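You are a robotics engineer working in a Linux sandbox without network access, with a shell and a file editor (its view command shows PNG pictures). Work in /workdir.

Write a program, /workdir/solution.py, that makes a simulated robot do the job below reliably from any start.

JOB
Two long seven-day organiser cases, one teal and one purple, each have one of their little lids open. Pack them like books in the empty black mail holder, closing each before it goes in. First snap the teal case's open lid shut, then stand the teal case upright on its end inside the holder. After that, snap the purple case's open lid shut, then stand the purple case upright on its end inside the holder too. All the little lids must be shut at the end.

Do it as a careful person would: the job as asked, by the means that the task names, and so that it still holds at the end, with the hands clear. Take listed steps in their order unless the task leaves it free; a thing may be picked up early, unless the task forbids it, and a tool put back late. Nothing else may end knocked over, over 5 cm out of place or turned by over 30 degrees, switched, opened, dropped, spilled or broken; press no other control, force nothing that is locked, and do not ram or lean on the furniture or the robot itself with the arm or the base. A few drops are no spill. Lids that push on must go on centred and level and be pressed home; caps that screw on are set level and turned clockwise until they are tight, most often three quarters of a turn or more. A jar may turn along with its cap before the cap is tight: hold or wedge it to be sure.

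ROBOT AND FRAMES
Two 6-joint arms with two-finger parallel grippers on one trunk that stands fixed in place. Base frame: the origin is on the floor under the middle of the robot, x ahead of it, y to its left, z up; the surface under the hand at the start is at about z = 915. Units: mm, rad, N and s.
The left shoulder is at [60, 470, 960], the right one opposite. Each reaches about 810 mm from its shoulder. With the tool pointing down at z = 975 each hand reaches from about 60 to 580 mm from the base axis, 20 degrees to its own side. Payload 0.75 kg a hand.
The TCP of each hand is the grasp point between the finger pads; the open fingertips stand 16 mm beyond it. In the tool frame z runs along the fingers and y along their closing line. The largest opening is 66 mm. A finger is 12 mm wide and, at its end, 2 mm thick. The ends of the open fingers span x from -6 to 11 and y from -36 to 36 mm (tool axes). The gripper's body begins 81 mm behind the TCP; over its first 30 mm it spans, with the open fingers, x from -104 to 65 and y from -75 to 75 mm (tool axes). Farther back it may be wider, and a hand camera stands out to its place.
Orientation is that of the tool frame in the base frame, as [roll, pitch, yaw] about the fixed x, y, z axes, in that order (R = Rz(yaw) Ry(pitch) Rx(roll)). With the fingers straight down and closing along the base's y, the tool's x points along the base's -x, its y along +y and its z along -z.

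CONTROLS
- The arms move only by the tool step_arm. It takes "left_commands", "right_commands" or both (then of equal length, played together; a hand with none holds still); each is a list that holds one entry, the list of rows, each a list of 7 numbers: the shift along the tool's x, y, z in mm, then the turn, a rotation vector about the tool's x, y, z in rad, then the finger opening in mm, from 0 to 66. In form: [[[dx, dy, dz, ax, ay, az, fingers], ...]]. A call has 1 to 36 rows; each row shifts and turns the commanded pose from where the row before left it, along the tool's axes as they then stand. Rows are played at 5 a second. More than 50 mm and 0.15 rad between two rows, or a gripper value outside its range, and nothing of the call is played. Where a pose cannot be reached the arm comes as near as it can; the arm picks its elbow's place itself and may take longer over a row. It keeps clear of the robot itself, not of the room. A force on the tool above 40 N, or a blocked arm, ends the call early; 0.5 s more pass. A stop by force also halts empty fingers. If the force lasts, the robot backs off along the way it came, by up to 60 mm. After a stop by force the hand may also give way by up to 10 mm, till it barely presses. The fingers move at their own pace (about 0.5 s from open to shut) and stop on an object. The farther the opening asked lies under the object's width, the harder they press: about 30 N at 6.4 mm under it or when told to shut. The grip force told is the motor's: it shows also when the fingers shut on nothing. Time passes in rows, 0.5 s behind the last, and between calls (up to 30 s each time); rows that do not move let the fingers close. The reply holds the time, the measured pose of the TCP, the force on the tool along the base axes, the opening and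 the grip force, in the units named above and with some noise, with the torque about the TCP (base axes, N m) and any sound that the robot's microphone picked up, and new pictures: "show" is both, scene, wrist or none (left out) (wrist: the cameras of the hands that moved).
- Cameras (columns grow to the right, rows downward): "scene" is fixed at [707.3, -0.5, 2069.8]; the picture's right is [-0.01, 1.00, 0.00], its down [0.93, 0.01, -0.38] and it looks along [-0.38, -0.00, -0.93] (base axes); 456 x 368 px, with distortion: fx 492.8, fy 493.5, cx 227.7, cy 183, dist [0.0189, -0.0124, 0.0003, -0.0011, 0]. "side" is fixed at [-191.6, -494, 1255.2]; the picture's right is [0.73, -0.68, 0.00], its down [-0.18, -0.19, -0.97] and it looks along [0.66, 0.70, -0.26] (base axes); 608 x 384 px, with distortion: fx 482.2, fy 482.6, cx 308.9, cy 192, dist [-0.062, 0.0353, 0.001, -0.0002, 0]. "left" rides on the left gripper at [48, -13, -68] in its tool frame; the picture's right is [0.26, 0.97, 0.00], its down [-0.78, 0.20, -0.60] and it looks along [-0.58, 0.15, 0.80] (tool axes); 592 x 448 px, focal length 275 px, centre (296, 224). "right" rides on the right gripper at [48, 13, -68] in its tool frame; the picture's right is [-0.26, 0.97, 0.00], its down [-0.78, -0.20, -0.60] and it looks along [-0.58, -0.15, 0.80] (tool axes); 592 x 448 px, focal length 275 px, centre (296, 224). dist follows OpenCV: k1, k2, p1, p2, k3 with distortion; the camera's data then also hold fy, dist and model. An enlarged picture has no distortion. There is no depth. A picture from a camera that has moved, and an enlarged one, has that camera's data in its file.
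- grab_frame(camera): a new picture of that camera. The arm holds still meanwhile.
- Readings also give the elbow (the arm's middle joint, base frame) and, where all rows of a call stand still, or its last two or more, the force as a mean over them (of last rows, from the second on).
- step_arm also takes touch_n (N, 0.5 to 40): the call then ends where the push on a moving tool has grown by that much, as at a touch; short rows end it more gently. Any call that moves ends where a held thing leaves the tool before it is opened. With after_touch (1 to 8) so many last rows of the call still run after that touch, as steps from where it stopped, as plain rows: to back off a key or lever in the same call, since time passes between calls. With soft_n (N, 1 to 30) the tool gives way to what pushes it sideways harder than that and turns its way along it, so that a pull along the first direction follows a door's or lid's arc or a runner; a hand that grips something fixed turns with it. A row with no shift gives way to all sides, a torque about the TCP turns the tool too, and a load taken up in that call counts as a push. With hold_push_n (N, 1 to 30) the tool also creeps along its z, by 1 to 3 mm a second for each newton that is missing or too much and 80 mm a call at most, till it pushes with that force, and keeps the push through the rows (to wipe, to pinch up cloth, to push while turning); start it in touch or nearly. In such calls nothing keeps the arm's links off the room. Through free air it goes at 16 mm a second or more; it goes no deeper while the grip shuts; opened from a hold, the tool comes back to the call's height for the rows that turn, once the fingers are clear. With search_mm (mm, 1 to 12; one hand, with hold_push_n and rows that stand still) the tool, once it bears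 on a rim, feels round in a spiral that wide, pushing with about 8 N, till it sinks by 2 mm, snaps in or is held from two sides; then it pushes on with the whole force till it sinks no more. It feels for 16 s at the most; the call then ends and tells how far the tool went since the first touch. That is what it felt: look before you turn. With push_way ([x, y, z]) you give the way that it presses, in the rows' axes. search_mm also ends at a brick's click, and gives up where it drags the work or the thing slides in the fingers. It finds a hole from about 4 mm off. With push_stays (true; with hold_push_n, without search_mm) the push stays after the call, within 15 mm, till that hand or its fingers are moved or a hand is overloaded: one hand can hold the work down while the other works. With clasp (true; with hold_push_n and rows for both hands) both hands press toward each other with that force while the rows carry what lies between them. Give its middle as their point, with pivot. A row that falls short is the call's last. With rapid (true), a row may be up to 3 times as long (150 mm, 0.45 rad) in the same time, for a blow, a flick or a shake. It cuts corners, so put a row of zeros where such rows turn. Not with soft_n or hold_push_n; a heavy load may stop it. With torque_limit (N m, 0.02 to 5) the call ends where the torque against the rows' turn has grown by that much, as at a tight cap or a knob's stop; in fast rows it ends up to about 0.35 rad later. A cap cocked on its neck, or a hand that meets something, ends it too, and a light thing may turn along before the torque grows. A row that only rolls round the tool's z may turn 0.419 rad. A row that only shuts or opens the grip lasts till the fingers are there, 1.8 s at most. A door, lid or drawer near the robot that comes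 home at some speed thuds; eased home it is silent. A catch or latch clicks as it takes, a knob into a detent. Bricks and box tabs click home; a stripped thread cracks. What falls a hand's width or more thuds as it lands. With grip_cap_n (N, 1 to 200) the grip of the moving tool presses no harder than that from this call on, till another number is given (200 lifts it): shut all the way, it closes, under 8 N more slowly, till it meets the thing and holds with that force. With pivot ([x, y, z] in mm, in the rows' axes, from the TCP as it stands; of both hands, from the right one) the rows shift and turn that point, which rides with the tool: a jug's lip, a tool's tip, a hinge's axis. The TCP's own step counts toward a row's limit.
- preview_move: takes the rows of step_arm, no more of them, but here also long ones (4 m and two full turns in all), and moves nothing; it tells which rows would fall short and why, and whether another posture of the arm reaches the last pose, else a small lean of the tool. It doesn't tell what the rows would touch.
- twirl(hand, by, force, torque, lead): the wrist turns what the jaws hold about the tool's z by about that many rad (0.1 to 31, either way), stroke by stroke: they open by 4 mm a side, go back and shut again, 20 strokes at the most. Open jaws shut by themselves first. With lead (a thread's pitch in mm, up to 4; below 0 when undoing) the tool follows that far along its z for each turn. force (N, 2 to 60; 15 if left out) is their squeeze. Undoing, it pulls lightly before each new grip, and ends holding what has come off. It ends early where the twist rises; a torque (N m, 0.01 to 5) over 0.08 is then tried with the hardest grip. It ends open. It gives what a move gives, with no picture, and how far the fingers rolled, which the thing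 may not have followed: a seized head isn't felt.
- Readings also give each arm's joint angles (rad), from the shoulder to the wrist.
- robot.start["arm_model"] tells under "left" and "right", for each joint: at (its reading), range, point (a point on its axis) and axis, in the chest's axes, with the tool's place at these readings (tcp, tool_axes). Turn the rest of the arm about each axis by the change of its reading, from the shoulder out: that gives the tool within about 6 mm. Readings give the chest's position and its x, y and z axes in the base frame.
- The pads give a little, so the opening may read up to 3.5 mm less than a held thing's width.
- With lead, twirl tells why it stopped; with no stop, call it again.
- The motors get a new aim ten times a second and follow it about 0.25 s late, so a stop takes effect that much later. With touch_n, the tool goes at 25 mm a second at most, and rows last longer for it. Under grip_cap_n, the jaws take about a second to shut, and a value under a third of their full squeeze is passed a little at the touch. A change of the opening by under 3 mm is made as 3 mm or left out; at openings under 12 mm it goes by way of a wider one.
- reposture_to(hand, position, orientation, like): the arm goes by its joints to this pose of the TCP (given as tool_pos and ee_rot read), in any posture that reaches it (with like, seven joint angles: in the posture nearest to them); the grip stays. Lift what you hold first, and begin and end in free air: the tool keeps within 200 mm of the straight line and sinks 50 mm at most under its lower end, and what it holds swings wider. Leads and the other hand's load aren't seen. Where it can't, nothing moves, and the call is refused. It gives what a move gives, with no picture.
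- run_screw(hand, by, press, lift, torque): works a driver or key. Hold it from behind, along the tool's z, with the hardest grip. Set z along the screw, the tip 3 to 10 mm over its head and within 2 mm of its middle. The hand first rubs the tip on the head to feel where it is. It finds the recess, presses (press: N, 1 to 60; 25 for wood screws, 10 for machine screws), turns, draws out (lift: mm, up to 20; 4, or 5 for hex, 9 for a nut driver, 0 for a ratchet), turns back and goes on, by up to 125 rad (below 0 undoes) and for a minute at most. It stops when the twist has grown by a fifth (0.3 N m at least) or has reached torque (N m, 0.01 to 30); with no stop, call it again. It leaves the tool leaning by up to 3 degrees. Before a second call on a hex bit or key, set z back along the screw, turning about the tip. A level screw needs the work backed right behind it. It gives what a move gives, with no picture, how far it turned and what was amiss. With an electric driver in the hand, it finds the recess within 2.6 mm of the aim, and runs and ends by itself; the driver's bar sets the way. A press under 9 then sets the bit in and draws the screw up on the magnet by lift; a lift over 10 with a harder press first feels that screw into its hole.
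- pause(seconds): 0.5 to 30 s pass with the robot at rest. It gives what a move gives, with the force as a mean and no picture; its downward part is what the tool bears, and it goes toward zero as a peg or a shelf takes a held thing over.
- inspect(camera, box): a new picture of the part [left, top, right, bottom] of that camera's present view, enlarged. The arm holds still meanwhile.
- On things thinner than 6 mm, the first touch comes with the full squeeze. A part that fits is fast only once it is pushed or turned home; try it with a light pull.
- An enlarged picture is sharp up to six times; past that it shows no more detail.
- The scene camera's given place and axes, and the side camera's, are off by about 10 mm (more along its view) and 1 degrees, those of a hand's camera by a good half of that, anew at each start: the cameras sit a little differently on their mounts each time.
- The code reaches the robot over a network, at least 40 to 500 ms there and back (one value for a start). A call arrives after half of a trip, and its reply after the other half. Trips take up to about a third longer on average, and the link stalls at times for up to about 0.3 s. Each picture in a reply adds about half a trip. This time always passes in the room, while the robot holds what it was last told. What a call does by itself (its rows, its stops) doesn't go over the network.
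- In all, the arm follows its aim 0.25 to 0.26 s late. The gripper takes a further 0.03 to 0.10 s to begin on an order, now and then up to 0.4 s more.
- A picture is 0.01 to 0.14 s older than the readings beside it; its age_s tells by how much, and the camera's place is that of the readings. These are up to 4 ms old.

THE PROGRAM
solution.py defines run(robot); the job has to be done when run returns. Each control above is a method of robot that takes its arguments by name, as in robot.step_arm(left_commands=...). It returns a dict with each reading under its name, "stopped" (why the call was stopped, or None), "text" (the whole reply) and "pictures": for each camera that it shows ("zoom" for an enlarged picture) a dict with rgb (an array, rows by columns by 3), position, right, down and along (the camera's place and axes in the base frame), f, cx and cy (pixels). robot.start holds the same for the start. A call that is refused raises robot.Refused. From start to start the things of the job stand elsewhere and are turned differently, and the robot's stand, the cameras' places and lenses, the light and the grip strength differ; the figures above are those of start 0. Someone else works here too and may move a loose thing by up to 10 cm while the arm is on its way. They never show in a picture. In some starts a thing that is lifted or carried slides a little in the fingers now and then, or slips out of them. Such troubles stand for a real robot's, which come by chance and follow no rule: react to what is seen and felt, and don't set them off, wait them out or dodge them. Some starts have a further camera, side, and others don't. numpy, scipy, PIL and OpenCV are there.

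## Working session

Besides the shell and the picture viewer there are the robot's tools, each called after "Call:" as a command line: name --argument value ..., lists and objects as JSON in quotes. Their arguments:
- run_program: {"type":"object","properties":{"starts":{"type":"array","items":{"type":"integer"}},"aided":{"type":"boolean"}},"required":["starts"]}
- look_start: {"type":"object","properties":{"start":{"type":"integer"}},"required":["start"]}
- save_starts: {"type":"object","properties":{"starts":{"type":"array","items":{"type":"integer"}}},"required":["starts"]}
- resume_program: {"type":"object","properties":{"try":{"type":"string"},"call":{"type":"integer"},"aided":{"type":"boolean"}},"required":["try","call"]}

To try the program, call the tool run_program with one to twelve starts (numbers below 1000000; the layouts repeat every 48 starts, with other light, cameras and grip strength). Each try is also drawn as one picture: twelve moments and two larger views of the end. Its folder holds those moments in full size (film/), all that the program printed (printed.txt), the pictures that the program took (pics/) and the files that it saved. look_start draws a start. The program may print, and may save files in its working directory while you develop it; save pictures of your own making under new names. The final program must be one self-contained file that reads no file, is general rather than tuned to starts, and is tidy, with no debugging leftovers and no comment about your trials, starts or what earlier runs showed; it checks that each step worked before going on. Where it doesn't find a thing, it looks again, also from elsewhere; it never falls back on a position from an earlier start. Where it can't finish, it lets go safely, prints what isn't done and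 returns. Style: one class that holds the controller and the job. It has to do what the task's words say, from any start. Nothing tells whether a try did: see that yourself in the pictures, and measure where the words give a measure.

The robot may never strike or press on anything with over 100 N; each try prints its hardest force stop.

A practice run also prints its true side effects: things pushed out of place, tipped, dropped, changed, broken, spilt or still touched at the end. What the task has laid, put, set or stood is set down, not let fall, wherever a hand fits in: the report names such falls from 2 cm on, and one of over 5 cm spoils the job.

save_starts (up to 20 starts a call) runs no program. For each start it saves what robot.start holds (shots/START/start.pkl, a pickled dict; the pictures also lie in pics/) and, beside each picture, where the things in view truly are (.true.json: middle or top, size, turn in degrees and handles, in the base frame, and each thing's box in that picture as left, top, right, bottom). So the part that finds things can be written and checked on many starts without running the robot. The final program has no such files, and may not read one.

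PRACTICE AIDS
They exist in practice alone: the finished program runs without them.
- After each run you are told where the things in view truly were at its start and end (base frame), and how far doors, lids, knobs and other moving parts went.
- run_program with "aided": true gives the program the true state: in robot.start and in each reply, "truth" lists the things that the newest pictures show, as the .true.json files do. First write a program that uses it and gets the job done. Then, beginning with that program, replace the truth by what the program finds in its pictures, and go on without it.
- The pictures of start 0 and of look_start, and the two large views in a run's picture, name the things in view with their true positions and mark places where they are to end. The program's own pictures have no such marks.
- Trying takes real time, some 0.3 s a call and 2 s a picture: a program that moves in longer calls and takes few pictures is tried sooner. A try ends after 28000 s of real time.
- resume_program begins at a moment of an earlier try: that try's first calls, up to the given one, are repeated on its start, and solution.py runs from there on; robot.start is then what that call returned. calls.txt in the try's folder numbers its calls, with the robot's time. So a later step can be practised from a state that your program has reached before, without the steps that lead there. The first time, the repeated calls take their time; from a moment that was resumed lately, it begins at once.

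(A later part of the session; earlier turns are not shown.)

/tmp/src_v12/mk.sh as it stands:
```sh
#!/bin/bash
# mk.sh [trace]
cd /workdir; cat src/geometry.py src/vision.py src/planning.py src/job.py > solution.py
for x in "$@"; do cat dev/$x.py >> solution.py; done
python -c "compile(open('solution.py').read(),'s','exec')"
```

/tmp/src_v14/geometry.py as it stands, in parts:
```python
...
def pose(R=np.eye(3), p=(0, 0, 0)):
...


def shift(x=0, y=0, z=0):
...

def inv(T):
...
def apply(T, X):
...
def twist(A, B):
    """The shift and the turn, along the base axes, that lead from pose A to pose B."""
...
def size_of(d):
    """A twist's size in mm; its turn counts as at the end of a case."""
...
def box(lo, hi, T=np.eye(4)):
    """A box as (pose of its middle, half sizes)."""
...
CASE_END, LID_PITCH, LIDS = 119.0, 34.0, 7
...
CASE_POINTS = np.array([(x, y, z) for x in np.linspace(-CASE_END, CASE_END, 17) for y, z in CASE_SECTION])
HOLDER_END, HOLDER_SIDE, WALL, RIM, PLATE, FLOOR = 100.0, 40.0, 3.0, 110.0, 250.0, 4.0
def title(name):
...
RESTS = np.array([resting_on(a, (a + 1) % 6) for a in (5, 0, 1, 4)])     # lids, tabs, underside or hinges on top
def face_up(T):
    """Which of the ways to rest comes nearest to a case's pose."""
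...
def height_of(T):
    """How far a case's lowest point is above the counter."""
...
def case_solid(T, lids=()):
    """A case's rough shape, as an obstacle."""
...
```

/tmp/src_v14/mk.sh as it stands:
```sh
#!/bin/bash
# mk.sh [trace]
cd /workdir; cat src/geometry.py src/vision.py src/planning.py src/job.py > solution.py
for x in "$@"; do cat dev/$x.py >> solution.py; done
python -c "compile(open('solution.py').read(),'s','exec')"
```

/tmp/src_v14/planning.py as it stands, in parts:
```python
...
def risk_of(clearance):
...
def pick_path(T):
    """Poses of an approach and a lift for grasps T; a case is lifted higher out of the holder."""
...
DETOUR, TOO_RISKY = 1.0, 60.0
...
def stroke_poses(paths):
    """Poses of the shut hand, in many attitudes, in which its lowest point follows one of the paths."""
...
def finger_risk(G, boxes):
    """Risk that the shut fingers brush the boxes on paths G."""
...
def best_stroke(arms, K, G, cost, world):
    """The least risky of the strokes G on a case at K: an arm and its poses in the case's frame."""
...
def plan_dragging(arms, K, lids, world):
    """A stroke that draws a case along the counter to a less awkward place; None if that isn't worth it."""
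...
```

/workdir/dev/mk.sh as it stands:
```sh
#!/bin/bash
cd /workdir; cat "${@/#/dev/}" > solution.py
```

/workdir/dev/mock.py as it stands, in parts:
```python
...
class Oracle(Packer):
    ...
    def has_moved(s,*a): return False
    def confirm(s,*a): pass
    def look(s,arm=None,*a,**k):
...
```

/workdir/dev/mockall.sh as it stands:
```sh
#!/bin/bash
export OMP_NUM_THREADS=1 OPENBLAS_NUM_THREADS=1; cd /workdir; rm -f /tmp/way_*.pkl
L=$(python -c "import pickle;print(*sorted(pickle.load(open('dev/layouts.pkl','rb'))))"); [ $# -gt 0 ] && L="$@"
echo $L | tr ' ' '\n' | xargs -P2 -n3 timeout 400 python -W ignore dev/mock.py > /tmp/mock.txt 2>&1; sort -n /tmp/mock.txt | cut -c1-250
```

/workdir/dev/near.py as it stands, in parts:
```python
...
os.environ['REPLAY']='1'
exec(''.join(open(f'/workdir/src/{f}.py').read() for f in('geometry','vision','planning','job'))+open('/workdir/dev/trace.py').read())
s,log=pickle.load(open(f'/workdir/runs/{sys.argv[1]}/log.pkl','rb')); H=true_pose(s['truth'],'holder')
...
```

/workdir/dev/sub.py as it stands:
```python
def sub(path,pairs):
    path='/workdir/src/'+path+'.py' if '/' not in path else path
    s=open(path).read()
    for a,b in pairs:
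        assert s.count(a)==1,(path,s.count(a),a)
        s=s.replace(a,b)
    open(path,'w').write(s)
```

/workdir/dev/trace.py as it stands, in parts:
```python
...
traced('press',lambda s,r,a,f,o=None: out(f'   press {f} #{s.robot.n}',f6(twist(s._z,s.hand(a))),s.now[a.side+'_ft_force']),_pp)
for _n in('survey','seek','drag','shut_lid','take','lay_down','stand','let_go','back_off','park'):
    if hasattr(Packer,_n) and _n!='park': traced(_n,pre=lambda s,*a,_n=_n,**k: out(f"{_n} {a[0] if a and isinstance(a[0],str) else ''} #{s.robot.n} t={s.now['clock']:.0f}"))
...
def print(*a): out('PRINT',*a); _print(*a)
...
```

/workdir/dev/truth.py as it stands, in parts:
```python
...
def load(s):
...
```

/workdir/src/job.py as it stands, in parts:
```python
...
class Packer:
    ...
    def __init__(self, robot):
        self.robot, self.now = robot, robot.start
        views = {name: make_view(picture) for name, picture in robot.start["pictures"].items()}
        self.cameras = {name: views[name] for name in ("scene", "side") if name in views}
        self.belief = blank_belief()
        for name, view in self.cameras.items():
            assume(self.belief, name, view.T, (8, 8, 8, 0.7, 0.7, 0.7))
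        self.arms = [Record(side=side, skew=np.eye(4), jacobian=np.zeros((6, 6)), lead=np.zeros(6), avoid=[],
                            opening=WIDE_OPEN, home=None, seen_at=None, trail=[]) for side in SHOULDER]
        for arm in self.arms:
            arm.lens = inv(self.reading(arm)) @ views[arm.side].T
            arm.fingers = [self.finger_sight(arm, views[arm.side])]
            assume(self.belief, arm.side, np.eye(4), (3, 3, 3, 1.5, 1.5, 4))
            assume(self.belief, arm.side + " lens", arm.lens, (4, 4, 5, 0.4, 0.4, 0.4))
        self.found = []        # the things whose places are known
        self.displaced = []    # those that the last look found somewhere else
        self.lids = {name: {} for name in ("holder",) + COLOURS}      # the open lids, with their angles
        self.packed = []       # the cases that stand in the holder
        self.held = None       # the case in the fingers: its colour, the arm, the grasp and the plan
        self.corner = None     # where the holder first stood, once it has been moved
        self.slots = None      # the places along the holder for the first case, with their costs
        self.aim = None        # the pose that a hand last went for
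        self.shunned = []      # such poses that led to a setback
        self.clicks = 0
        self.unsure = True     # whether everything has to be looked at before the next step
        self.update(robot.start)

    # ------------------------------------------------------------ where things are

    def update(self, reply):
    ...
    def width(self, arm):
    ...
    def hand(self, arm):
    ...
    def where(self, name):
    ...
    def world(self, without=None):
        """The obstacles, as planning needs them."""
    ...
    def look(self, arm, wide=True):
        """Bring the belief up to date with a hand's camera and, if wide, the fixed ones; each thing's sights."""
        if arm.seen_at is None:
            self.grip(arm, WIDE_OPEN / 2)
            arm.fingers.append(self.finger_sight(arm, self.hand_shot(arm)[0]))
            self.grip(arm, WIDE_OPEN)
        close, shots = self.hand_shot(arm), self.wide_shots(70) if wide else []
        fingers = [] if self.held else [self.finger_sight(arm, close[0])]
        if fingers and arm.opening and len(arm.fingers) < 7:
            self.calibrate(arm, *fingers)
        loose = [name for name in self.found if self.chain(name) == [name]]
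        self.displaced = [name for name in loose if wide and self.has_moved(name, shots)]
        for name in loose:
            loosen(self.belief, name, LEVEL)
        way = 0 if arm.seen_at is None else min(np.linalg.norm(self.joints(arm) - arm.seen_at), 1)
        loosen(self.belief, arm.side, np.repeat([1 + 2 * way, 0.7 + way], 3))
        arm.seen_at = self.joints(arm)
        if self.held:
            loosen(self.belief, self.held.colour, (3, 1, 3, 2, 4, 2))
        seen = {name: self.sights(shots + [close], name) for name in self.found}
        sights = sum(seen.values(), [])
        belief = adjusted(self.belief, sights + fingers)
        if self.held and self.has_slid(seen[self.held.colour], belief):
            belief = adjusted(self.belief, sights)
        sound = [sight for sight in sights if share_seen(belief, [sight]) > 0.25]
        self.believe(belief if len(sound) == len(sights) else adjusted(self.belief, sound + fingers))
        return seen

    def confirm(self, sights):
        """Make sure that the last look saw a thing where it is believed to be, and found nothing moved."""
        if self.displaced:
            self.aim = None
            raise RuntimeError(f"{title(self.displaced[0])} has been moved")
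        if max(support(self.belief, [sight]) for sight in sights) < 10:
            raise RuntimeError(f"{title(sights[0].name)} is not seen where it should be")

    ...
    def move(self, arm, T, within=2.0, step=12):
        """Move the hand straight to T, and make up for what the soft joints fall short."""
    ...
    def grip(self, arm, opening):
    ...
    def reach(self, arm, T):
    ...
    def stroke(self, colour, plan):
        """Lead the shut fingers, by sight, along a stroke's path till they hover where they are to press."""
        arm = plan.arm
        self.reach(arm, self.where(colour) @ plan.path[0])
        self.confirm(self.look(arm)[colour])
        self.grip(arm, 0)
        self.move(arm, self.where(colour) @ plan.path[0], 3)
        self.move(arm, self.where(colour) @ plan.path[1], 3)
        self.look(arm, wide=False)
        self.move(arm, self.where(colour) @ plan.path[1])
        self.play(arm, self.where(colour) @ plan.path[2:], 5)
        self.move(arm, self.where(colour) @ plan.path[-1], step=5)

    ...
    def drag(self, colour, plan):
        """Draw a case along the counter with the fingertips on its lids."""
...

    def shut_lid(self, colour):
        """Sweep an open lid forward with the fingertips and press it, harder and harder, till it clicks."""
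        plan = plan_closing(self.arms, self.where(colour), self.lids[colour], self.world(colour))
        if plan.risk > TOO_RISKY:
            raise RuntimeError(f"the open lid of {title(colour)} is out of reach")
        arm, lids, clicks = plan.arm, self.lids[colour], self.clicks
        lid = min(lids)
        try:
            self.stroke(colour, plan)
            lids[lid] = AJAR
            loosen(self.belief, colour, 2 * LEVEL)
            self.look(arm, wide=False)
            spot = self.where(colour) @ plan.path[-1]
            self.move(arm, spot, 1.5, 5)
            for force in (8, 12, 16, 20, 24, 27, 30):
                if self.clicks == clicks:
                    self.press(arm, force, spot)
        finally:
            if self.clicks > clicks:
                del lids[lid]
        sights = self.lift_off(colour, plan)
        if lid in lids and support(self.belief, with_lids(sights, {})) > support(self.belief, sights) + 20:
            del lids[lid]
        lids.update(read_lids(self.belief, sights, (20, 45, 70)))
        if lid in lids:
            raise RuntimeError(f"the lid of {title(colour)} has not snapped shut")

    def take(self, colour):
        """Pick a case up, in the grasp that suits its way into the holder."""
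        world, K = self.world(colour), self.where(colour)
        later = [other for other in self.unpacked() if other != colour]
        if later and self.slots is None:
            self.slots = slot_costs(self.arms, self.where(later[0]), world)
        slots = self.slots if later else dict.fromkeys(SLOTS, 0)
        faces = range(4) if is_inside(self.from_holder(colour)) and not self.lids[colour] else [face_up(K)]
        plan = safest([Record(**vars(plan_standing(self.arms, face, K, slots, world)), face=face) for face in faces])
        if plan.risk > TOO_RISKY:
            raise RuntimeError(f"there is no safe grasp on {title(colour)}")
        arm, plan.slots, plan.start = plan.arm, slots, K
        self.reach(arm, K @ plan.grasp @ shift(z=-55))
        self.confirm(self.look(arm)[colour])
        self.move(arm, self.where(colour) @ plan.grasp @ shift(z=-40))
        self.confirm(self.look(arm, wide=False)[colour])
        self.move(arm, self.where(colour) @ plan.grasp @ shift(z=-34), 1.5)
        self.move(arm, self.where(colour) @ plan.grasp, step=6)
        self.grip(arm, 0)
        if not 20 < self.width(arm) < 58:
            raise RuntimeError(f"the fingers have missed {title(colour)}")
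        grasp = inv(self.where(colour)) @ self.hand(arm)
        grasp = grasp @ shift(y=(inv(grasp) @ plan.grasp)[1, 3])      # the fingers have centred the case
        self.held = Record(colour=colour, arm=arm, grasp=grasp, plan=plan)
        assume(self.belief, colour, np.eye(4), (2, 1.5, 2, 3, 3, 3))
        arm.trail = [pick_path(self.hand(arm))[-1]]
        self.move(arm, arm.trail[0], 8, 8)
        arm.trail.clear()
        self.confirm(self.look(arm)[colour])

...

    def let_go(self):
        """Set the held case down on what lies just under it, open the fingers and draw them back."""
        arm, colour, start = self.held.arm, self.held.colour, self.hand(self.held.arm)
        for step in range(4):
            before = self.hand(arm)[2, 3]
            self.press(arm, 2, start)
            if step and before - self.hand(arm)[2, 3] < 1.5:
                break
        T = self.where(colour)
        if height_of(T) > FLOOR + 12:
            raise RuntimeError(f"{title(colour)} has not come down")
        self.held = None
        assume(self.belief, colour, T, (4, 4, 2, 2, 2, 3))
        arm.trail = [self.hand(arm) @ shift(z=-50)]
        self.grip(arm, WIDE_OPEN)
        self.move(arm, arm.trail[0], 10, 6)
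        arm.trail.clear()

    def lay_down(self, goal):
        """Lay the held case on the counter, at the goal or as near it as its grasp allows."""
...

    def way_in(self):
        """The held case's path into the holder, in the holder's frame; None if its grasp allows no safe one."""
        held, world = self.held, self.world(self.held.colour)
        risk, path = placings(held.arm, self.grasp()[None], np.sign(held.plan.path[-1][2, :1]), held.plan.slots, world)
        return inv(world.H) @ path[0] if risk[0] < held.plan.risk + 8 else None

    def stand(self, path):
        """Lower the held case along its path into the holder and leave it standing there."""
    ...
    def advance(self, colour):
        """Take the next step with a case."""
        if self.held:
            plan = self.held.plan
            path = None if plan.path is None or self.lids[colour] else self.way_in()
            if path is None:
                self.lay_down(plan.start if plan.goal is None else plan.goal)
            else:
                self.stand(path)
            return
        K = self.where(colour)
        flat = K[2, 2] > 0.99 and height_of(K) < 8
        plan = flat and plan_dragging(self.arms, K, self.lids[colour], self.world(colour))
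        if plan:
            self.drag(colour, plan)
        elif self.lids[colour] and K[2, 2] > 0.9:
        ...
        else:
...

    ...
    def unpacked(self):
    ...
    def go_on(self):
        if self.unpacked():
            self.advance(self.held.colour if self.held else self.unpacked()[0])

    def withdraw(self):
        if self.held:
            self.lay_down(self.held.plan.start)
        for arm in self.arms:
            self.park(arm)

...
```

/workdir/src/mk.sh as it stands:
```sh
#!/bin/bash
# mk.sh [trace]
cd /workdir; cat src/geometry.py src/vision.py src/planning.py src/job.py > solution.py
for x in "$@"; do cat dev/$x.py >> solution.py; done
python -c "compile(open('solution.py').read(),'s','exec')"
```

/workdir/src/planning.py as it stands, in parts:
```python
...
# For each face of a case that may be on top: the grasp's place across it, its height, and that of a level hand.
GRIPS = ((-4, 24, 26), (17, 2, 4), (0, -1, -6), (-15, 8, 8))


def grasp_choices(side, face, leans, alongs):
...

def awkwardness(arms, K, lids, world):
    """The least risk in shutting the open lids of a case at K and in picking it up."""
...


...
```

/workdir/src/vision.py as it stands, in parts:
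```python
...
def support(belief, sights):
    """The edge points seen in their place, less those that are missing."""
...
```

```bash
cd /workdir; cat > dev/prog.py <<'E'
import sys,pickle,glob
exec(open('/workdir/src/geometry.py').read())
rows=[]
for run in sorted(glob.glob('/workdir/runs/%s*'%sys.argv[1])):
    try: start,log=pickle.load(open(run+'/log.pkl','rb'))
    except Exception: continue
    now=start
    for i,(n,kw,r) in enumerate(log):
        if n!='step_arm': continue
        a='left' if 'left_commands' in kw else 'right'
        P=lambda d: pose(Rotation.from_euler('xyz',d[a+'_ee_rot']).as_matrix(),d[a+'_tool_pos'])
        T=T0=P(now)
        for row in kw[a+'_commands'][0]: T=T@pose(Rotation.from_rotvec(row[3:6]).as_matrix(),row[:3])
        c=twist(T0,T); d=twist(T0,P(r)); s=np.r_[1,1,1,120,120,120]
        if len(kw)==1 and 5<size_of(c)<60: rows.append((size_of(c),(c*s)@(d*s)/((c*s)@(c*s)),size_of(c-d),run[-7:],i+1,bool(r['stopped']),np.round(r[a+'_ft_force'])))
        now=r
rows.sort(key=lambda r:r[0])
A=np.array([r[:3] for r in rows])
for lo,hi in((5,8),(8,11),(11,15),(15,20),(20,30),(30,60)):
    m=(A[:,0]>lo)&(A[:,0]<=hi); print(lo,hi,m.sum(),np.round(np.percentile(A[m,1],[0,1,5,25,50,95]),2))
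for r in rows:
    if r[0]>11 and r[1]<0.2: print('%.0f %.2f %.0f'%r[:3],*r[3:])
E
python dev/prog.py 014
```

```text
5 8 134 [-1.54 -1.2  -0.45  0.08  0.28  1.18]
8 11 69 [-1.49 -1.29 -0.45  0.13  0.47  1.19]
11 15 72 [-0.99 -0.46 -0.18  0.11  0.47  1.14]
15 20 80 [-0.65 -0.53 -0.38 -0.    0.47  1.01]
20 30 108 [-0.27 -0.23 -0.05  0.49  0.95  1.16]
30 60 232 [0.01 0.11 0.25 0.69 0.92 1.09]
11 0.15 10 start60 245 False [-5.  4. -3.]
11 0.06 12 tart171 80 False [-22. -18.  -3.]
11 -0.03 12 start64 205 False [ 3.  6. -2.]
11 -0.25 16 start60 233 False [ 12. -11.   4.]
12 -0.20 15 start55 131 False [12. 15. -3.]
12 0.01 12 start49 94 False [2. 1. 0.]
12 0.00 12 start60 294 False [-1.  5.  3.]
12 0.09 11 start60 149 False [4. 9. 1.]
12 -0.17 15 start55 183 False [14. 12. -0.]
13 -0.04 13 start49 257 False [-4. -5. -5.]
13 0.12 11 tart171 79 False [17. 19. 10.]
13 -0.08 15 start49 202 False [-11. -14.  -6.]
13 0.12 13 start60 239 False [-9.  5. -4.]
13 -0.22 16 start81 312 False [14. 28. -1.]
14 0.05 13 start51 30 False [ 2.  1. -8.]
14 0.05 14 start60 118 False [ -1. -15.  -5.]
14 -0.07 15 start81 34 False [ 9. 22.  4.]
14 0.09 13 start64 232 False [ 5. 11.  4.]
14 0.05 14 start64 267 False [ -1. -12.  -6.]
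14 0.05 14 start49 309 False [ 1.  1. -8.]
15 -0.99 33 start60 174 False [11. 27.  1.]
15 0.13 13 start55 130 False [ 5.  2. -1.]
15 0.18 12 start49 26 False [ 2.  3. -7.]
15 0.16 13 start60 72 False [ 1.  0. -6.]
15 0.01 15 start49 68 False [ -8. -12.  18.]
16 0.01 15 start49 95 False [ 9.  7. -4.]
16 -0.42 24 start55 171 False [-16. -18.  -4.]
16 -0.02 17 start64 198 False [ -7. -16.  -5.]
16 -0.13 35 start81 291 False [12. 27.  4.]
16 -0.00 16 start49 70 False [ 1.  1. 33.]
16 -0.13 19 start49 71 True [-10. -13.  -4.]
16 -0.15 23 start81 209 False [19. 26.  6.]
17 0.07 15 start55 74 False [-5. -9. -7.]
17 -0.10 18 start64 164 False [10. 18.  2.]
17 -0.50 28 start81 296 False [-10. -20.  -7.]
17 -0.02 18 start60 93 False [ 8. 22.  1.]
17 -0.30 23 start49 62 False [-18. -22.  -6.]
17 -0.21 21 start49 111 False [25. 24. 10.]
17 -0.10 19 start49 121 False [-16. -15.  -5.]
18 0.01 18 start49 37 True [-11. -12.  -3.]
18 0.06 17 start56 244 False [ 8. 11. -0.]
18 0.07 17 start60 266 False [ 0.  2. -4.]
18 -0.06 19 start49 302 False [21. 19.  1.]
18 -0.37 26 start55 121 False [-11. -12.  -6.]
18 -0.13 21 start64 273 False [ 5. 19. -3.]
19 -0.01 19 start56 323 False [12. 25.  4.]
19 -0.50 29 start55 117 False [19. 19.  4.]
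19 0.13 16 start49 355 False [17. 21.  4.]
19 0.04 18 start55 179 False [-6. -8. -1.]
19 0.02 18 start49 36 False [13. 15. 19.]
19 0.06 18 start49 83 False [-8. -6. -8.]
19 0.00 19 start49 69 False [ 2. -0. 28.]
19 -0.65 33 start81 50 False [10. 35.  7.]
20 -0.17 23 start60 275 False [15. 28.  3.]
20 0.14 18 start55 197 False [ 5.  6. -3.]
20 0.04 19 start55 162 False [17. 17.  4.]
20 -0.01 21 start64 144 False [18. 25.  7.]
20 0.05 19 start51 16 False [16. 13.  4.]
20 -0.13 25 start60 199 False [10. 14. -6.]
20 -0.09 22 start49 124 False [ 3.  4. -3.]
20 -0.23 26 start49 298 False [23. 21.  2.]
20 -0.16 24 start81 17 False [13. 32.  6.]
21 0.06 20 tart171 16 False [-0. -1. -8.]
21 0.15 18 start81 244 False [-4. -9. -6.]
21 -0.14 25 start55 13 False [20. 29.  7.]
21 0.10 19 start55 97 False [4. 6. 6.]
22 -0.27 28 start55 140 False [17. 19. -2.]
22 0.04 27 start64 246 False [ -5. -18.  -1.]
23 0.14 20 start64 159 False [-14. -18.  -5.]
24 0.08 22 start55 230 False [14. 16.  0.]
26 0.09 24 start49 65 False [19. 22.  3.]
26 0.03 25 start81 66 False [-4. -9.  1.]
28 0.05 27 start60 208 False [-2. -4.  1.]
29 -0.14 34 start64 280 False [ -8. -19.   1.]
31 0.01 30 start49 67 False [-11. -13.  10.]
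33 0.12 31 start64 251 False [ 4. 22. -0.]
47 0.19 38 start60 184 False [1. 2. 4.]
48 0.05 46 start49 102 False [ -2.  -1. -10.]
49 0.15 42 start81 41 False [-2. -3. -8.]
50 0.12 44 start55 39 False [-3. -6. -6.]
53 0.13 46 start81 76 False [ -6. -12.  -6.]
55 0.11 48 start49 307 False [-22. -18.  -4.]
56 0.16 47 start81 256 False [-1. -1. -2.]
```

```bash
cd /workdir; cat > dev/fz.py <<'E'
import sys,pickle,glob,numpy as np
Z=[]
for run in sorted(sum((glob.glob('/workdir/runs/%s*'%a) for a in sys.argv[1:]),[])):
    try: start,log=pickle.load(open(run+'/log.pkl','rb'))
    except Exception: continue
    t=[];last=0
    for i,(n,kw,r) in enumerate(log):
        if n!='step_arm': continue
        a='left' if 'left_commands' in kw else 'right'
        if len(kw)>1: last=i; continue
        Z.append(r[a+'_ft_force'][2])
        if Z[-1]>13: t.append('%d:%.0f%s'%(i+1,Z[-1],'p'*(i-last<3)))
    print(run[-12:],*t)
print(np.percentile(Z,[0,1,5,50,95,99,100]))
E
python dev/fz.py 014 012
```

```text
012_start100
012_start101 116:25 121:23 128:18 129:14 145:14 301:21 308:22 314:18 315:18 316:15 340:13
012_start103
012_start108
012_start112 118:17 252:14 254:13 255:16 256:14 264:16 265:14
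012_start113 122:14 123:15 127:14 128:14 304:14
012_start115 106:15 111:18 112:17 117:14
012_start136 152:16 153:17 157:14 179:13 341:15 342:15 345:15 346:19
/012_start75
/012_start99 5:17 6:18 7:15 8:13 67:16 68:21 97:15 127:18 164:13 165:14 166:18 167:15 250:18 269:16 270:22
014_start171 84:19 85:21 86:17 87:27 88:13 89:15 90:19
/014_start49 35:16 36:19 68:18 69:28 70:33
/014_start51 99:16
/014_start55
/014_start56 210:18 211:14 215:16
/014_start60
/014_start64 108:14 112:14
/014_start81 73:18 75:16 170:17 172:18 176:15 217:15 218:16 220:20 221:26 222:25 249:15 252:16 253:17 254:18 255:16
/014_start88 117:16 121:15 123:13 246:17 247:17 251:15
[-22.2   -13.    -10.245   0.4    10.545  16.8    33.2  ]
```

```bash
cd /workdir; export OMP_NUM_THREADS=1 OPENBLAS_NUM_THREADS=1; python - <<'E'
import sys; sys.path.insert(0,'dev')
from sub import sub
sub('geometry',[("box((378, -700, -400), (900, 120, 900)),     # the fridge","box((378, -700, -400), (900, 280, 900)),     # the fridge")])
E
for r in 51 55 56 60 64 81 88; do echo $r; grep -v '^ *\(move\|press\|found\|plan_\|slots\|q[0-9]\|!\)' runs/014_start$r/trace.txt | python -c "
import sys,re
c=None;t=''
for l in sys.stdin:
    w=l.split()
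    if w[0] in('drag','shut_lid','take'): c=w[1][0]; t+='\n  '+w[0]+' '+c
    elif w[0] in('stand','lay_down','let_go'): t+=' |'+w[0]
    elif w[0]=='look':
        m=re.search(' '+c+r':(\S+)',l); h=re.search(r' h:(\S+)',l)
        t+=' '+(m.group(1).split(',')[-1] if m else '-')
print(t[1:])
"; done
```

```text
51
  drag t 250/312 61/90 177/207
  shut_lid t 301/349 89/103 264/291 332/377
  take t 186/221 176/218 138/158 |stand 139/157 139/157 127/139 106/121 |let_go 111/122
  shut_lid p 164/220 126/140 57/77 198/242
  take p 252/278 248/268 234/280 |stand 226/278 222/275 190/233 134/175 |let_go 99/130
55
  shut_lid t 179/206 89/98 91/115 217/236
  take t 210/235 207/236 169/197 |lay_down 152/193 155/191 |let_go 292/331
  take t 253/274 228/252 161/182 |stand 151/174 150/176 151/175 128/151 |let_go 124/169
  shut_lid p 12/18 56/99 86/125
  take p 128/144 124/138 110/158 |stand 116/160 119/161 112/160 110/160 |let_go 136/156
56
  shut_lid t 218/239 68/83 68/94 273/292
  take t 105/130 118/134 63/77 |lay_down 55/77 60/78 |let_go 90/132
  take t
  take t 124/168 126/145
  take t 103/128 109/137 114/152 |lay_down 108/150 109/150 |let_go 126/143
  take t 117/172 139/190 149/193 |stand 157/201 155/201 119/181 73/98 |let_go 39/61
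  shut_lid p 158/173 86/101 54/96 179/190
  take p 100/130 115/143 138/168 |stand 126/166 127/163 119/165 125/165 124/164 |let_go 97/127
60
  shut_lid t 115/137 124/151 156/211 122/139
  take t 207/233 218/242 197/277 |lay_down 215/275 213/275 |let_go 207/239
  take t 107/148 109/139 89/107 |lay_down 103/108 106/108 |let_go 86/122
  take t 80/87 102/106 95/115 |stand 99/115 77/108 79/107 83/107 79/112 90/144 100/151 |let_go 98/127
  shut_lid p 149/171 104/128 54/83 150/180
  take p 194/219 208/240 192/242 |stand |stand 166/243 169/242 141/214 120/156 |let_go 112/127
64
  shut_lid t 172/206 98/117 48/63 177/239
  take t 241/260 256/284 225/314 |lay_down 247/314 233/320 |let_go 196/270
  take t 36/65 53/75 91/197 |stand 121/190 115/189 101/176 75/120 |let_go 60/78
  shut_lid p 307/321 134/140 116/137 335/351
  take p 180/221 176/212 113/141 |lay_down 111/140 98/141 |let_go 174/206
  take p 89/98 89/99 91/120 |stand 92/117 86/118 90/117 91/118 86/119 |let_go 93/114
81
  drag t 103/105 151/168 77/78
  shut_lid t 54/63 65/70 149/211 62/62
  take t 119/123 117/124 104/124 |lay_down 108/119 138/146 137/147 |let_go 105/111
  take t 38/61 44/56 104/164 |stand 120/153 122/155 118/150 80/98 |let_go 48/67
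  drag p 187/251 105/156 168/239
  shut_lid p 91/103 102/115 39/92 88/96
  take p 259/286 223/257 129/147 |stand 93/150 104/151 92/147 115/147 108/145 114/147 |let_go 147/170
88
  shut_lid t 222/344 87/171 54/93 218/339
  take t 155/169 127/145 78/88 |lay_down 82/87 74/87 |let_go 99/143
  take t 35/41 36/43 65/91 |stand 84/90 80/90 84/90 66/90 |let_go 44/53
  shut_lid p 43/46 69/75 37/56 35/78
  take p 230/253 237/259 253/299 |lay_down 166/293 153/296 |let_go 182/253
  take p 40/60 38/60 99/142 |stand 119/136 119/139 101/140 58/126 |let_go 35/70
```

```bash
cd /workdir; export OMP_NUM_THREADS=1 OPENBLAS_NUM_THREADS=1; python - <<'E'
import sys; sys.path.insert(0,'dev')
from sub import sub
sub('job',[
("""        self.confirm(self.look(arm)[colour])
        self.grip(arm, 0)
        self.move(arm, self.where(colour) @ plan.path[0], 3)
        self.move(arm, self.where(colour) @ plan.path[1], 3)
        self.look(arm, wide=False)
""","""        sights = self.look(arm)[colour]
        self.confirm(sights)
        seen_close = self.is_seen(sights[-1:])
        self.grip(arm, 0)
        self.move(arm, self.where(colour) @ plan.path[0], 3)
        self.move(arm, self.where(colour) @ plan.path[1], 3)
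        sights = self.look(arm, wide=False)[colour]
        if not seen_close:
            self.confirm(sights)
"""),
("""    def confirm(self, sights):
""","""    def is_seen(self, sights):
        return any(support(self.belief, [sight]) >= 10 for sight in sights)

    def confirm(self, sights):
"""),
("if max(support(self.belief, [sight]) for sight in sights) < 10:","if not self.is_seen(sights):"),
("""        if not 20 < self.width(arm) < 58:
            raise RuntimeError(f"the fingers have missed {title(colour)}")
""","""        if abs(self.width(arm) - GRIP_WIDTHS[plan.face]) > 10:
            raise RuntimeError(f"the fingers have not got {title(colour)} as planned")
"""),
("self.held = Record(colour=colour, arm=arm, grasp=grasp, plan=plan)","self.held = Record(colour=colour, arm=arm, grasp=grasp, plan=plan, origin=self.hand(arm), setbacks=0)"),
('''    def let_go(self):
        """Set the held case down on what lies just under it, open the fingers and draw them back."""
''','''    def let_go(self, by_sight=True):
        """Set the held case down on what lies just under it, open the fingers and draw them back."""
'''),
("if height_of(T) > FLOOR + 12:","if by_sight and height_of(T) > FLOOR + 12:"),
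('''    def way_in(self):''','''    def put_back(self):
        """Set the held case down, by feel, where it was picked up."""
        arm, origin = self.held.arm, self.held.origin
        self.reach(arm, pick_path(origin)[-1])
        self.move(arm, shift(z=20) @ origin, 5, 8)
        self.let_go(by_sight=False)
        self.unsure = True

    def way_in(self):'''),
('''        if self.held:
            plan = self.held.plan
            path = None if plan.path is None or self.lids[colour] else self.way_in()
            if path is None:
                self.lay_down(plan.start if plan.goal is None else plan.goal)
            else:
                self.stand(path)
            return
        K = self.where(colour)
        flat = K[2, 2] > 0.99 and height_of(K) < 8
        plan = flat and plan_dragging(self.arms, K, self.lids[colour], self.world(colour))
        if plan:
            self.drag(colour, plan)
        elif self.lids[colour] and K[2, 2] > 0.9:
            self.shut_lid(colour)
        else:
            self.take(colour)
''','''        K, lids = self.where(colour), self.lids[colour]
        level = abs(K[2, 0]) < 0.12 and height_of(K) < 8
        plan = level and face_up(K) == 0 and plan_dragging(self.arms, K, lids, self.world(colour))
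        if plan:
            self.drag(colour, plan)
        elif lids and K[2, 2] > 0.9:
            self.shut_lid(colour)
        elif lids and level:
            self.right(colour)
        else:
            self.take(colour)

    def carry_on(self):
        """Take the next step with the held case."""
        plan = self.held.plan
        if self.held.setbacks > 1:
            return self.put_back()
        path = None if plan.path is None or self.lids[self.held.colour] else self.way_in()
        if path is None:
            self.lay_down(plan.start if plan.goal is None else plan.goal)
        else:
            self.stand(path)
'''),
('"""Take the next step with a case."""','"""Take the next step with a case that is not in the fingers."""'),
("""            self.unsure = True
            return False
""","""            self.unsure = True
            if self.held:
                self.held.setbacks += 1
            return False
"""),
("""        if self.unpacked():
            self.advance(self.held.colour if self.held else self.unpacked()[0])
""","""        if self.held:
            self.carry_on()
        elif self.unpacked():
            self.advance(self.unpacked()[0])
"""),
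("""            self.lay_down(self.held.plan.start)
        for arm""","""            self.put_back()
        for arm"""),
('''    def shut_lid(self, colour):''','''    def right(self, colour):
        """Tip a case that lies on its side back onto its underside."""
        plan = plan_righting(self.arms, self.where(colour), self.lids[colour], self.world(colour))
        if plan.risk > TOO_RISKY:
            raise RuntimeError(f"{title(colour)} can't be turned lids up")
        self.stroke(colour, plan)
        self.unsure = True

    def shut_lid(self, colour):'''),
])
sub('planning',[
("GRIPS = ((-4, 24, 26), (17, 2, 4), (0, -1, -6), (-15, 8, 8))\n","GRIPS = ((-4, 24, 26), (17, 2, 4), (0, -1, -6), (-15, 8, 8))\nGRIP_WIDTHS = (48, 31, 48, 31)\n"),
('''def awkwardness(''','''def plan_righting(arms, K, lids, world):
    """A stroke across the top of a case that lies on its side, from its lids towards its underside."""
    face = face_up(K)
    rest, way = RESTS[face], (0, 1, 0, -1)[face]
    top = apply(rest, CASE_POINTS[:6])
    y, z = top[top[:, 2].argmax(), 1:] - (0, 12)
    paths = [[(x, y - 40 * way, 112), (x, y - 40 * way, z + 35), (x, y - 40 * way, z), (x, y + 30 * way, z)]
             for x in LID_PITCH * np.array([-1.5, -0.5, 0.5, 1.5])]
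    G = stroke_poses(paths)
    cost = finger_risk(G[:, :3], case_solid(rest, lids)) + (0 if way else np.inf)
    plan = best_stroke(arms, K @ inv(rest), G, cost, world)
    return Record(risk=plan.risk, arm=plan.arm, path=inv(rest) @ plan.path)


def awkwardness('''),
])
E
python - <<'E'
exec(open('/workdir/src/geometry.py').read())
np.set_printoptions(precision=2,suppress=True)
for R in RESTS: print(R[:3,1:],apply(R,CASE_POINTS[:6])[:,1:].round().tolist())
E
```

```text
[[ 0.  0.  0.]
 [ 1.  0.  0.]
 [-0.  1. -0.]] [[22.0, 0.0], [22.0, 28.0], [-25.0, 39.0], [-30.0, 39.0], [-30.0, 26.0], [-22.0, 0.0]]
[[ 0.  0.  0.]
 [ 0.  1.  0.]
 [-1.  0. 22.]] [[0.0, 0.0], [28.0, 0.0], [39.0, 47.0], [39.0, 52.0], [26.0, 52.0], [-0.0, 44.0]]
[[ 0.    0.    0.  ]
 [-0.97  0.23  0.  ]
 [-0.23 -0.97 32.28]] [[-21.0, 27.0], [-15.0, 0.0], [33.0, 0.0], [38.0, 1.0], [35.0, 14.0], [21.0, 37.0]]
[[ 0.    0.    0.  ]
 [ 0.29 -0.96  0.  ]
 [ 0.96  0.29 21.03]] [[6.0, 42.0], [-20.0, 50.0], [-45.0, 9.0], [-46.0, 4.0], [-34.0, 0.0], [-6.0, 0.0]]
```

```bash
cd /workdir; export OMP_NUM_THREADS=1 OPENBLAS_NUM_THREADS=1; python - <<'E'
import sys; sys.path.insert(0,'dev')
from sub import sub
s=open('src/planning.py').read()
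a=s.index('def plan_righting'); b=s.index('def awkwardness')
s=s[:a]+'''def plan_righting(arms, K, lids, world):
    """A stroke across the top of a case that lies on its side, from its lids towards its underside."""
    rest = RESTS[face_up(K)]
    way = -np.sign(rest[1, 2])
    G = stroke_poses([[(x, -75 * way, 112), (x, -75 * way, 73), (x, -75 * way, 38), (x, 10 * way, 38)]
                      for x in LID_PITCH * np.arange(-2.5, 3)])
    beside_lid = np.min([np.abs(G[:, -1, 0, 3] - LID_PITCH * (i - 3)) for i in lids], 0)
    cost = finger_risk(G[:, :3], case_solid(rest, lids)) + risk_of(beside_lid - 30) + (G[:, -1, 0, 3] / 100) ** 2
    plan = best_stroke(arms, K @ inv(rest), G, cost, world)
    return Record(risk=plan.risk, arm=plan.arm, path=inv(rest) @ plan.path)


'''+s[b:]
open('src/planning.py','w').write(s)
sub('job',[("        elif lids and level:\n            self.right(colour)","        elif lids and level and face_up(K) % 2:\n            self.turn_up(colour)"),("    def right(self, colour):","    def turn_up(self, colour):")])
sub('dev/trace.py',[("'lay_down','stand',","'lay_down','put_back','turn_up','stand',")])
E
(timeout 1500 dev/mockall.sh > /tmp/mockall.txt 2>&1 &) ; grep -n "def true_case" -A3 dev/trace.py | head -3; for r in runs/014_start*; do grep -c . $r/trace.txt; done | xargs; grep -il "moved\|someone" runs/*/*.txt | head -20
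```

```text
7:def true_case(T,name):
8-    A,B=[],[]
9-    for t in T:
75 128 74 86 118 103 96 101 96
runs/012_start101/printed.txt
runs/012_start101/trace.txt
runs/012_start103/printed.txt
runs/012_start103/trace.txt
runs/012_start115/printed.txt
runs/012_start115/trace.txt
runs/012_start136/printed.txt
runs/012_start136/trace.txt
runs/012_start75/printed.txt
runs/012_start75/trace.txt
```

```bash
cd /workdir; sleep 560; cat /tmp/mock.txt | wc -l
```

```text
46
```

```bash
cd /workdir; for i in $(seq 56); do [ -s /tmp/mockall.txt ] && break; sleep 10; done; cut -c1-150 /tmp/mockall.txt | sed 's/travel //; s/cpu /c/'
```

```text
0 0 t=20 c1 0 0.2r {} ['ne 1474, in is_seen\n  File "<string>", line 1474, in <genexpr>\n  File "<string>", line 729, in support\n  File "<s
1 0 t=32 c9 4 0.0rD {} ['ne 1474, in is_seen\n  File "<string>", line 1474, in <genexpr>\n  File "<string>", line 729, in support\n  File "<
2 0 t=29 c19 1 0.0lD {} ['ne 1474, in is_seen\n  File "<string>", line 1474, in <genexpr>\n  File "<string>", line 729, in support\n  File "
3 0 t=28 c11 1 0.0rD {} ['ne 1474, in is_seen\n  File "<string>", line 1474, in <genexpr>\n  File "<string>", line 729, in support\n  File "
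4 0 t=17 c1 0 0.7l {} ['ne 1474, in is_seen\n  File "<string>", line 1474, in <genexpr>\n  File "<string>", line 729, in support\n  File "<s
5 0 t=26 c22 1 0.0rD {} ['ne 1474, in is_seen\n  File "<string>", line 1474, in <genexpr>\n  File "<string>", line 729, in support\n  File "
6 0 t=25 c1 0 1.7r {} ['ne 1474, in is_seen\n  File "<string>", line 1474, in <genexpr>\n  File "<string>", line 729, in support\n  File "<s
7 0 t=18 c1 0 2.4r {} ['ne 1474, in is_seen\n  File "<string>", line 1474, in <genexpr>\n  File "<string>", line 729, in support\n  File "<s
8 0 t=27 c1 1 1.3r {} ['ne 1474, in is_seen\n  File "<string>", line 1474, in <genexpr>\n  File "<string>", line 729, in support\n  File "<s
9 0 t=26 c1 0 0.2r {} ['ne 1474, in is_seen\n  File "<string>", line 1474, in <genexpr>\n  File "<string>", line 729, in support\n  File "<s
10 0 t=34 c20 2 0.0lD {} ['ne 1474, in is_seen\n  File "<string>", line 1474, in <genexpr>\n  File "<string>", line 729, in support\n  File 
11 0 t=34 c4 3 0.2l {} ['ne 1474, in is_seen\n  File "<string>", line 1474, in <genexpr>\n  File "<string>", line 729, in support\n  File "<
12 0 t=31 c3 2 1.9l {} ['ne 1474, in is_seen\n  File "<string>", line 1474, in <genexpr>\n  File "<string>", line 729, in support\n  File "<
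13 0 t=22 c1 0 0.3r {} ['ne 1474, in is_seen\n  File "<string>", line 1474, in <genexpr>\n  File "<string>", line 729, in support\n  File "<
14 0 t=25 c2 1 1.1r {} ['ne 1474, in is_seen\n  File "<string>", line 1474, in <genexpr>\n  File "<string>", line 729, in support\n  File "<
15 0 t=20 c11 0 0.0rD {} ['ne 1474, in is_seen\n  File "<string>", line 1474, in <genexpr>\n  File "<string>", line 729, in support\n  File 
16 0 t=28 c2 1 0.2l {} ['ne 1474, in is_seen\n  File "<string>", line 1474, in <genexpr>\n  File "<string>", line 729, in support\n  File "<
17 0 t=29 c3 1 0.8l {} ['ne 1474, in is_seen\n  File "<string>", line 1474, in <genexpr>\n  File "<string>", line 729, in support\n  File "<
18 0 t=23 c2 0 0.8r {} ['ne 1474, in is_seen\n  File "<string>", line 1474, in <genexpr>\n  File "<string>", line 729, in support\n  File "<
19 0 t=29 c4 2 2.2l {} ['ne 1474, in is_seen\n  File "<string>", line 1474, in <genexpr>\n  File "<string>", line 729, in support\n  File "<
20 0 t=27 c2 1 1.4r {} ['ne 1474, in is_seen\n  File "<string>", line 1474, in <genexpr>\n  File "<string>", line 729, in support\n  File "<
21 0 t=28 c2 1 1.6r {} ['ne 1474, in is_seen\n  File "<string>", line 1474, in <genexpr>\n  File "<string>", line 729, in support\n  File "<
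22 0 t=28 c3 1 0.2r {'room': (6, 5)} ['ne 1474, in is_seen\n  File "<string>", line 1474, in <genexpr>\n  File "<string>", line 729, in supp
23 0 t=33 c12 2 0.0lD {} ['ne 1474, in is_seen\n  File "<string>", line 1474, in <genexpr>\n  File "<string>", line 729, in support\n  File 
24 0 t=35 c11 5 0.0lD {} ['ne 1474, in is_seen\n  File "<string>", line 1474, in <genexpr>\n  File "<string>", line 729, in support\n  File 
25 0 t=32 c2 1 1.6r {} ['ne 1474, in is_seen\n  File "<string>", line 1474, in <genexpr>\n  File "<string>", line 729, in support\n  File "<
26 0 t=29 c2 1 0.6l {} ['ne 1474, in is_seen\n  File "<string>", line 1474, in <genexpr>\n  File "<string>", line 729, in support\n  File "<
27 0 t=23 c12 0 0.0rD {} ['ne 1474, in is_seen\n  File "<string>", line 1474, in <genexpr>\n  File "<string>", line 729, in support\n  File 
28 0 t=29 c3 2 0.5l {} ['ne 1474, in is_seen\n  File "<string>", line 1474, in <genexpr>\n  File "<string>", line 729, in support\n  File "<
29 0 t=18 c1 0 0.1r {} ['ne 1474, in is_seen\n  File "<string>", line 1474, in <genexpr>\n  File "<string>", line 729, in support\n  File "<
30 0 t=21 c1 0 0.2r {} ['ne 1474, in is_seen\n  File "<string>", line 1474, in <genexpr>\n  File "<string>", line 729, in support\n  File "<
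31 0 t=20 c1 0 0.2r {} ['ne 1474, in is_seen\n  File "<string>", line 1474, in <genexpr>\n  File "<string>", line 729, in support\n  File "<
32 0 t=26 c1 0 0.2r {} ['ne 1474, in is_seen\n  File "<string>", line 1474, in <genexpr>\n  File "<string>", line 729, in support\n  File "<
33 0 t=28 c28 1 0.0rD {} ['ne 1474, in is_seen\n  File "<string>", line 1474, in <genexpr>\n  File "<string>", line 729, in support\n  File 
34 0 t=17 c1 0 0.4r {} ['ne 1474, in is_seen\n  File "<string>", line 1474, in <genexpr>\n  File "<string>", line 729, in support\n  File "<
35 0 t=23 c1 0 0.1r {} ['ne 1474, in is_seen\n  File "<string>", line 1474, in <genexpr>\n  File "<string>", line 729, in support\n  File "<
36 0 t=18 c1 0 0.2r {} ['ne 1474, in is_seen\n  File "<string>", line 1474, in <genexpr>\n  File "<string>", line 729, in support\n  File "<
37 0 t=24 c18 0 0.0rD {} ['ne 1474, in is_seen\n  File "<string>", line 1474, in <genexpr>\n  File "<string>", line 729, in support\n  File 
38 0 t=27 c9 1 0.0rD {} ['ne 1474, in is_seen\n  File "<string>", line 1474, in <genexpr>\n  File "<string>", line 729, in support\n  File "
39 0 t=29 c10 3 3.8r {} ['ne 1474, in is_seen\n  File "<string>", line 1474, in <genexpr>\n  File "<string>", line 729, in support\n  File "
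40 0 t=31 c9 2 3.0l {} ['ne 1474, in is_seen\n  File "<string>", line 1474, in <genexpr>\n  File "<string>", line 729, in support\n  File "<
41 0 t=22 c1 0 0.2r {} ['ne 1474, in is_seen\n  File "<string>", line 1474, in <genexpr>\n  File "<string>", line 729, in support\n  File "<
43 0 t=21 c1 0 0.3r {} ['ne 1474, in is_seen\n  File "<string>", line 1474, in <genexpr>\n  File "<string>", line 729, in support\n  File "<
44 0 t=26 c1 0 0.1r {} ['ne 1474, in is_seen\n  File "<string>", line 1474, in <genexpr>\n  File "<string>", line 729, in support\n  File "<
45 0 t=31 c3 2 1.1l {} ['ne 1474, in is_seen\n  File "<string>", line 1474, in <genexpr>\n  File "<string>", line 729, in support\n  File "<
47 0 t=18 c1 0 0.2r {} ['ne 1474, in is_seen\n  File "<string>", line 1474, in <genexpr>\n  File "<string>", line 729, in support\n  File "<
```

```bash
cd /workdir; sed -i 's/    def confirm(s,\*a): pass/    def confirm(s,*a): pass\n    def is_seen(s,*a): return True/' dev/mock.py; dev/mockall.sh 0 | cut -c1-200 && { rm /tmp/mockall.txt; timeout 2000 dev/mockall.sh > /tmp/mockall.txt 2>&1; }; echo done
```

```text
0 2 t=178 cpu 19 travel 3 0.2r 1.2r 0.3r 0.5r {} 
Still running in the background as job /tmp/bash_jobs.1000/579dbe7e5626 (pid 6939).
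```

```bash
cd /workdir; awk '$2!=2' /tmp/mockall.txt | cut -c1-200; echo; python - <<'E'
import re
for l in open('/tmp/mockall.txt'):
    r=[float(x) for x in re.findall(r'(\d+\.\d)[lr]',l)]
    if max(r)>8 or '{}' not in l: print(re.sub(r'cpu \d+ travel \d+ ','',l.strip())[:140])
E
wc -l /tmp/mockall.txt
```

```text
1 2 t=254 0.0rD 0.7r 10.4rM 7.3r 1.4r 2.5r {'case-holder': (5, 75), 'holder': (4, 84)}
2 2 t=290 0.0lD 0.5l 7.7lM 3.7l 0.6r 4.6rM 3.1r {'case-holder': (7, 134), 'holder': (8, 143)}
5 2 t=306 0.0rD 1.6r 7.2r 3.8r 7.0rM 5.4lM 3.7l {'case-holder': (7, 50), 'holder': (7, 59)}
7 2 t=204 2.4r 4.0rM 1.9r 2.3r 0.7r {'case-holder': (8, 55)}
8 2 t=353 1.3r 14.1lM 13.1lM 8.1lM 6.2rM 4.4r 0.1r 2.0r {'case-holder': (5, 131)}
10 2 t=316 0.0lD 1.1l 7.4lM 5.4rM 3.5r 1.8l 2.3r {'case-holder': (6, 154)}
11 2 t=232 0.2l 8.3lM 4.3r 3.3l 2.4r {'case-holder': (5, 61)}
12 2 t=268 1.9l 8.1lM 6.0rM 4.2r 0.8l 3.2r {'case-holder': (4, 131)}
16 2 t=272 0.2l 8.2lM 5.9l 0.6r 7.4rM 6.0r {'case-holder': (5, 126), 'holder': (4, 135)}
19 2 t=275 2.2l 8.7lM 6.9l 0.0rD 1.2l 1.0r {'holder': (2, 66)}
22 2 t=185 0.2r 0.8r 0.4r 0.5r {'room': (6, 5)}
24 2 t=317 0.0lD 2.9l 8.7lM 5.3rM 2.4r 0.1r 1.7r {}
27 2 t=251 0.0rD 0.8r 0.0rD 9.1r 2.0r 1.0r {'holder': (2, 63)} ['the teal case has not followed the fingers']
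28 2 t=222 0.5l 7.4rM 5.6r 0.6r 2.0r {'case-holder': (5, 59), 'holder': (4, 68)}
31 2 t=179 0.2r 1.2r 0.2r 0.5r {'case-holder': (5, 27)}
40 2 t=286 3.0l 8.0lM 6.0l 1.4l 6.9lM 4.7r {'case-holder': (2, 135)}
45 2 t=223 1.1l 7.1rM 5.6r 0.6r 2.0r {'case-holder': (5, 59), 'holder': (4, 68)}
46 /tmp/mockall.txt
```

```bash
cd /workdir; export OMP_NUM_THREADS=1 OPENBLAS_NUM_THREADS=1; src/mk.sh trace; timeout 500 python dev/replay.py 014_start51 140 2>&1 | grep -v '^ *\(move\|press\)' | cut -c1-130 | tail -22
```

```text
  stroke 0s right risk 0.3 z[-0.3  0.  -1. ] x[-0.8  0.5  0.2] at [  1.8 -14.6  53.1] 
   lens #49 [-0.9  3.   1.6] [96, 70, 58, 9, 72]
   look #49 h:117/152,204/212,43/62 t:169/224,183/217,183/215 p:157/173,177/201,54/86 skew(-5 1 -8|-2.0 -0.6 1.8) eh(4 -4 0|-0.0 0
   look #47 h:51/72 t:272/366 p:26/45 skew(1 1 -7|-0.1 -0.6 0.8) eh(-1 -5 0|-0.1 0.3 -0.4) et(-1 -5 -1|-0.7 0.0 -0.4) ep(-3 -4 -1|
   look #54 h:0/0 t:89/101 p:105/168 skew(0 1 -6|0.8 0.3 1.3) eh(-1 -5 0|-0.1 0.3 -0.4) et(1 -5 -1|-0.7 0.0 0.4) ep(-2 -4 -1|-0.7 
   lens #66 [-0.8  2.7  1.5] [96, 70, 56, 8, 73, 2]
   look #66 h:122/152,204/212,16/57 t:163/209,182/235,122/261 p:165/177,183/211,16/30 skew(0 2 -4|1.4 -0.5 0.9) eh(-1 -4 0|-0.1 0.
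PRINT setback: the lid of the teal case has not snapped shut
setback: the lid of the teal case has not snapped shut
survey  #66 t=136
  found teal #74 True (530 -135 915|-0.0 0.1 179.7) {3: 4}  166/192,148/173  eh(-1 -4 0|-0.1 0.3 -0.2) ep(-2 -4 -1|-0.7 -0.1 -0.4)
  found purple #74 True (374 -229 915|-0.0 -0.2 -170.0) {5: 70}  68/69,172/196  eh(-1 -4 0|-0.1 0.3 -0.2) et(-0 -5 -0|-0.7 -0.0 -0
shut_lid teal #74 t=158
  stroke 0s right risk 0.4 z[-0.3 -0.2 -0.9] x[-1.   0.1  0.2] at [  1.9 -10.1  53. ] 
   lens #87 [-0.8  2.7  1.5] [96, 70, 56, 8, 73, 2, 7]
   look #87 h:116/152,187/191,23/35 t:2/161,0/164,169/196 p:54/54,183/196,87/118 skew(4 -1 -4|-1.4 0.9 2.3) eh(-0 -4 0|-0.1 0.3 -0
   look #85 h:14/14 t:2/219 p:54/69 skew(4 -1 -4|-1.3 1.1 2.4) eh(-1 -4 0|-0.1 0.3 -0.2) et(0 -4 -43|-0.1 -0.7 -0.4) ep(-1 -4 -0|-
   look #92 h:28/102 t:0/91 p:0/0 skew(5 2 -7|-0.3 1.2 2.2) eh(-1 -4 0|-0.1 0.3 -0.2) et(225 -174 -263|-75.9 -59.3 58.1) ep(-1 -4 
   look #103 h:82/116,227/256,31/98 t:0/169,0/201,0/49 p:103/113,194/217,0/0 skew(7 1 -7|-0.2 1.3 2.3) eh(-1 -4 0|-0.1 0.3 -0.4) e
PRINT setback: the lid of the teal case has not snapped shut
setback: the lid of the teal case has not snapped shut
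survey  #103 t=201
```

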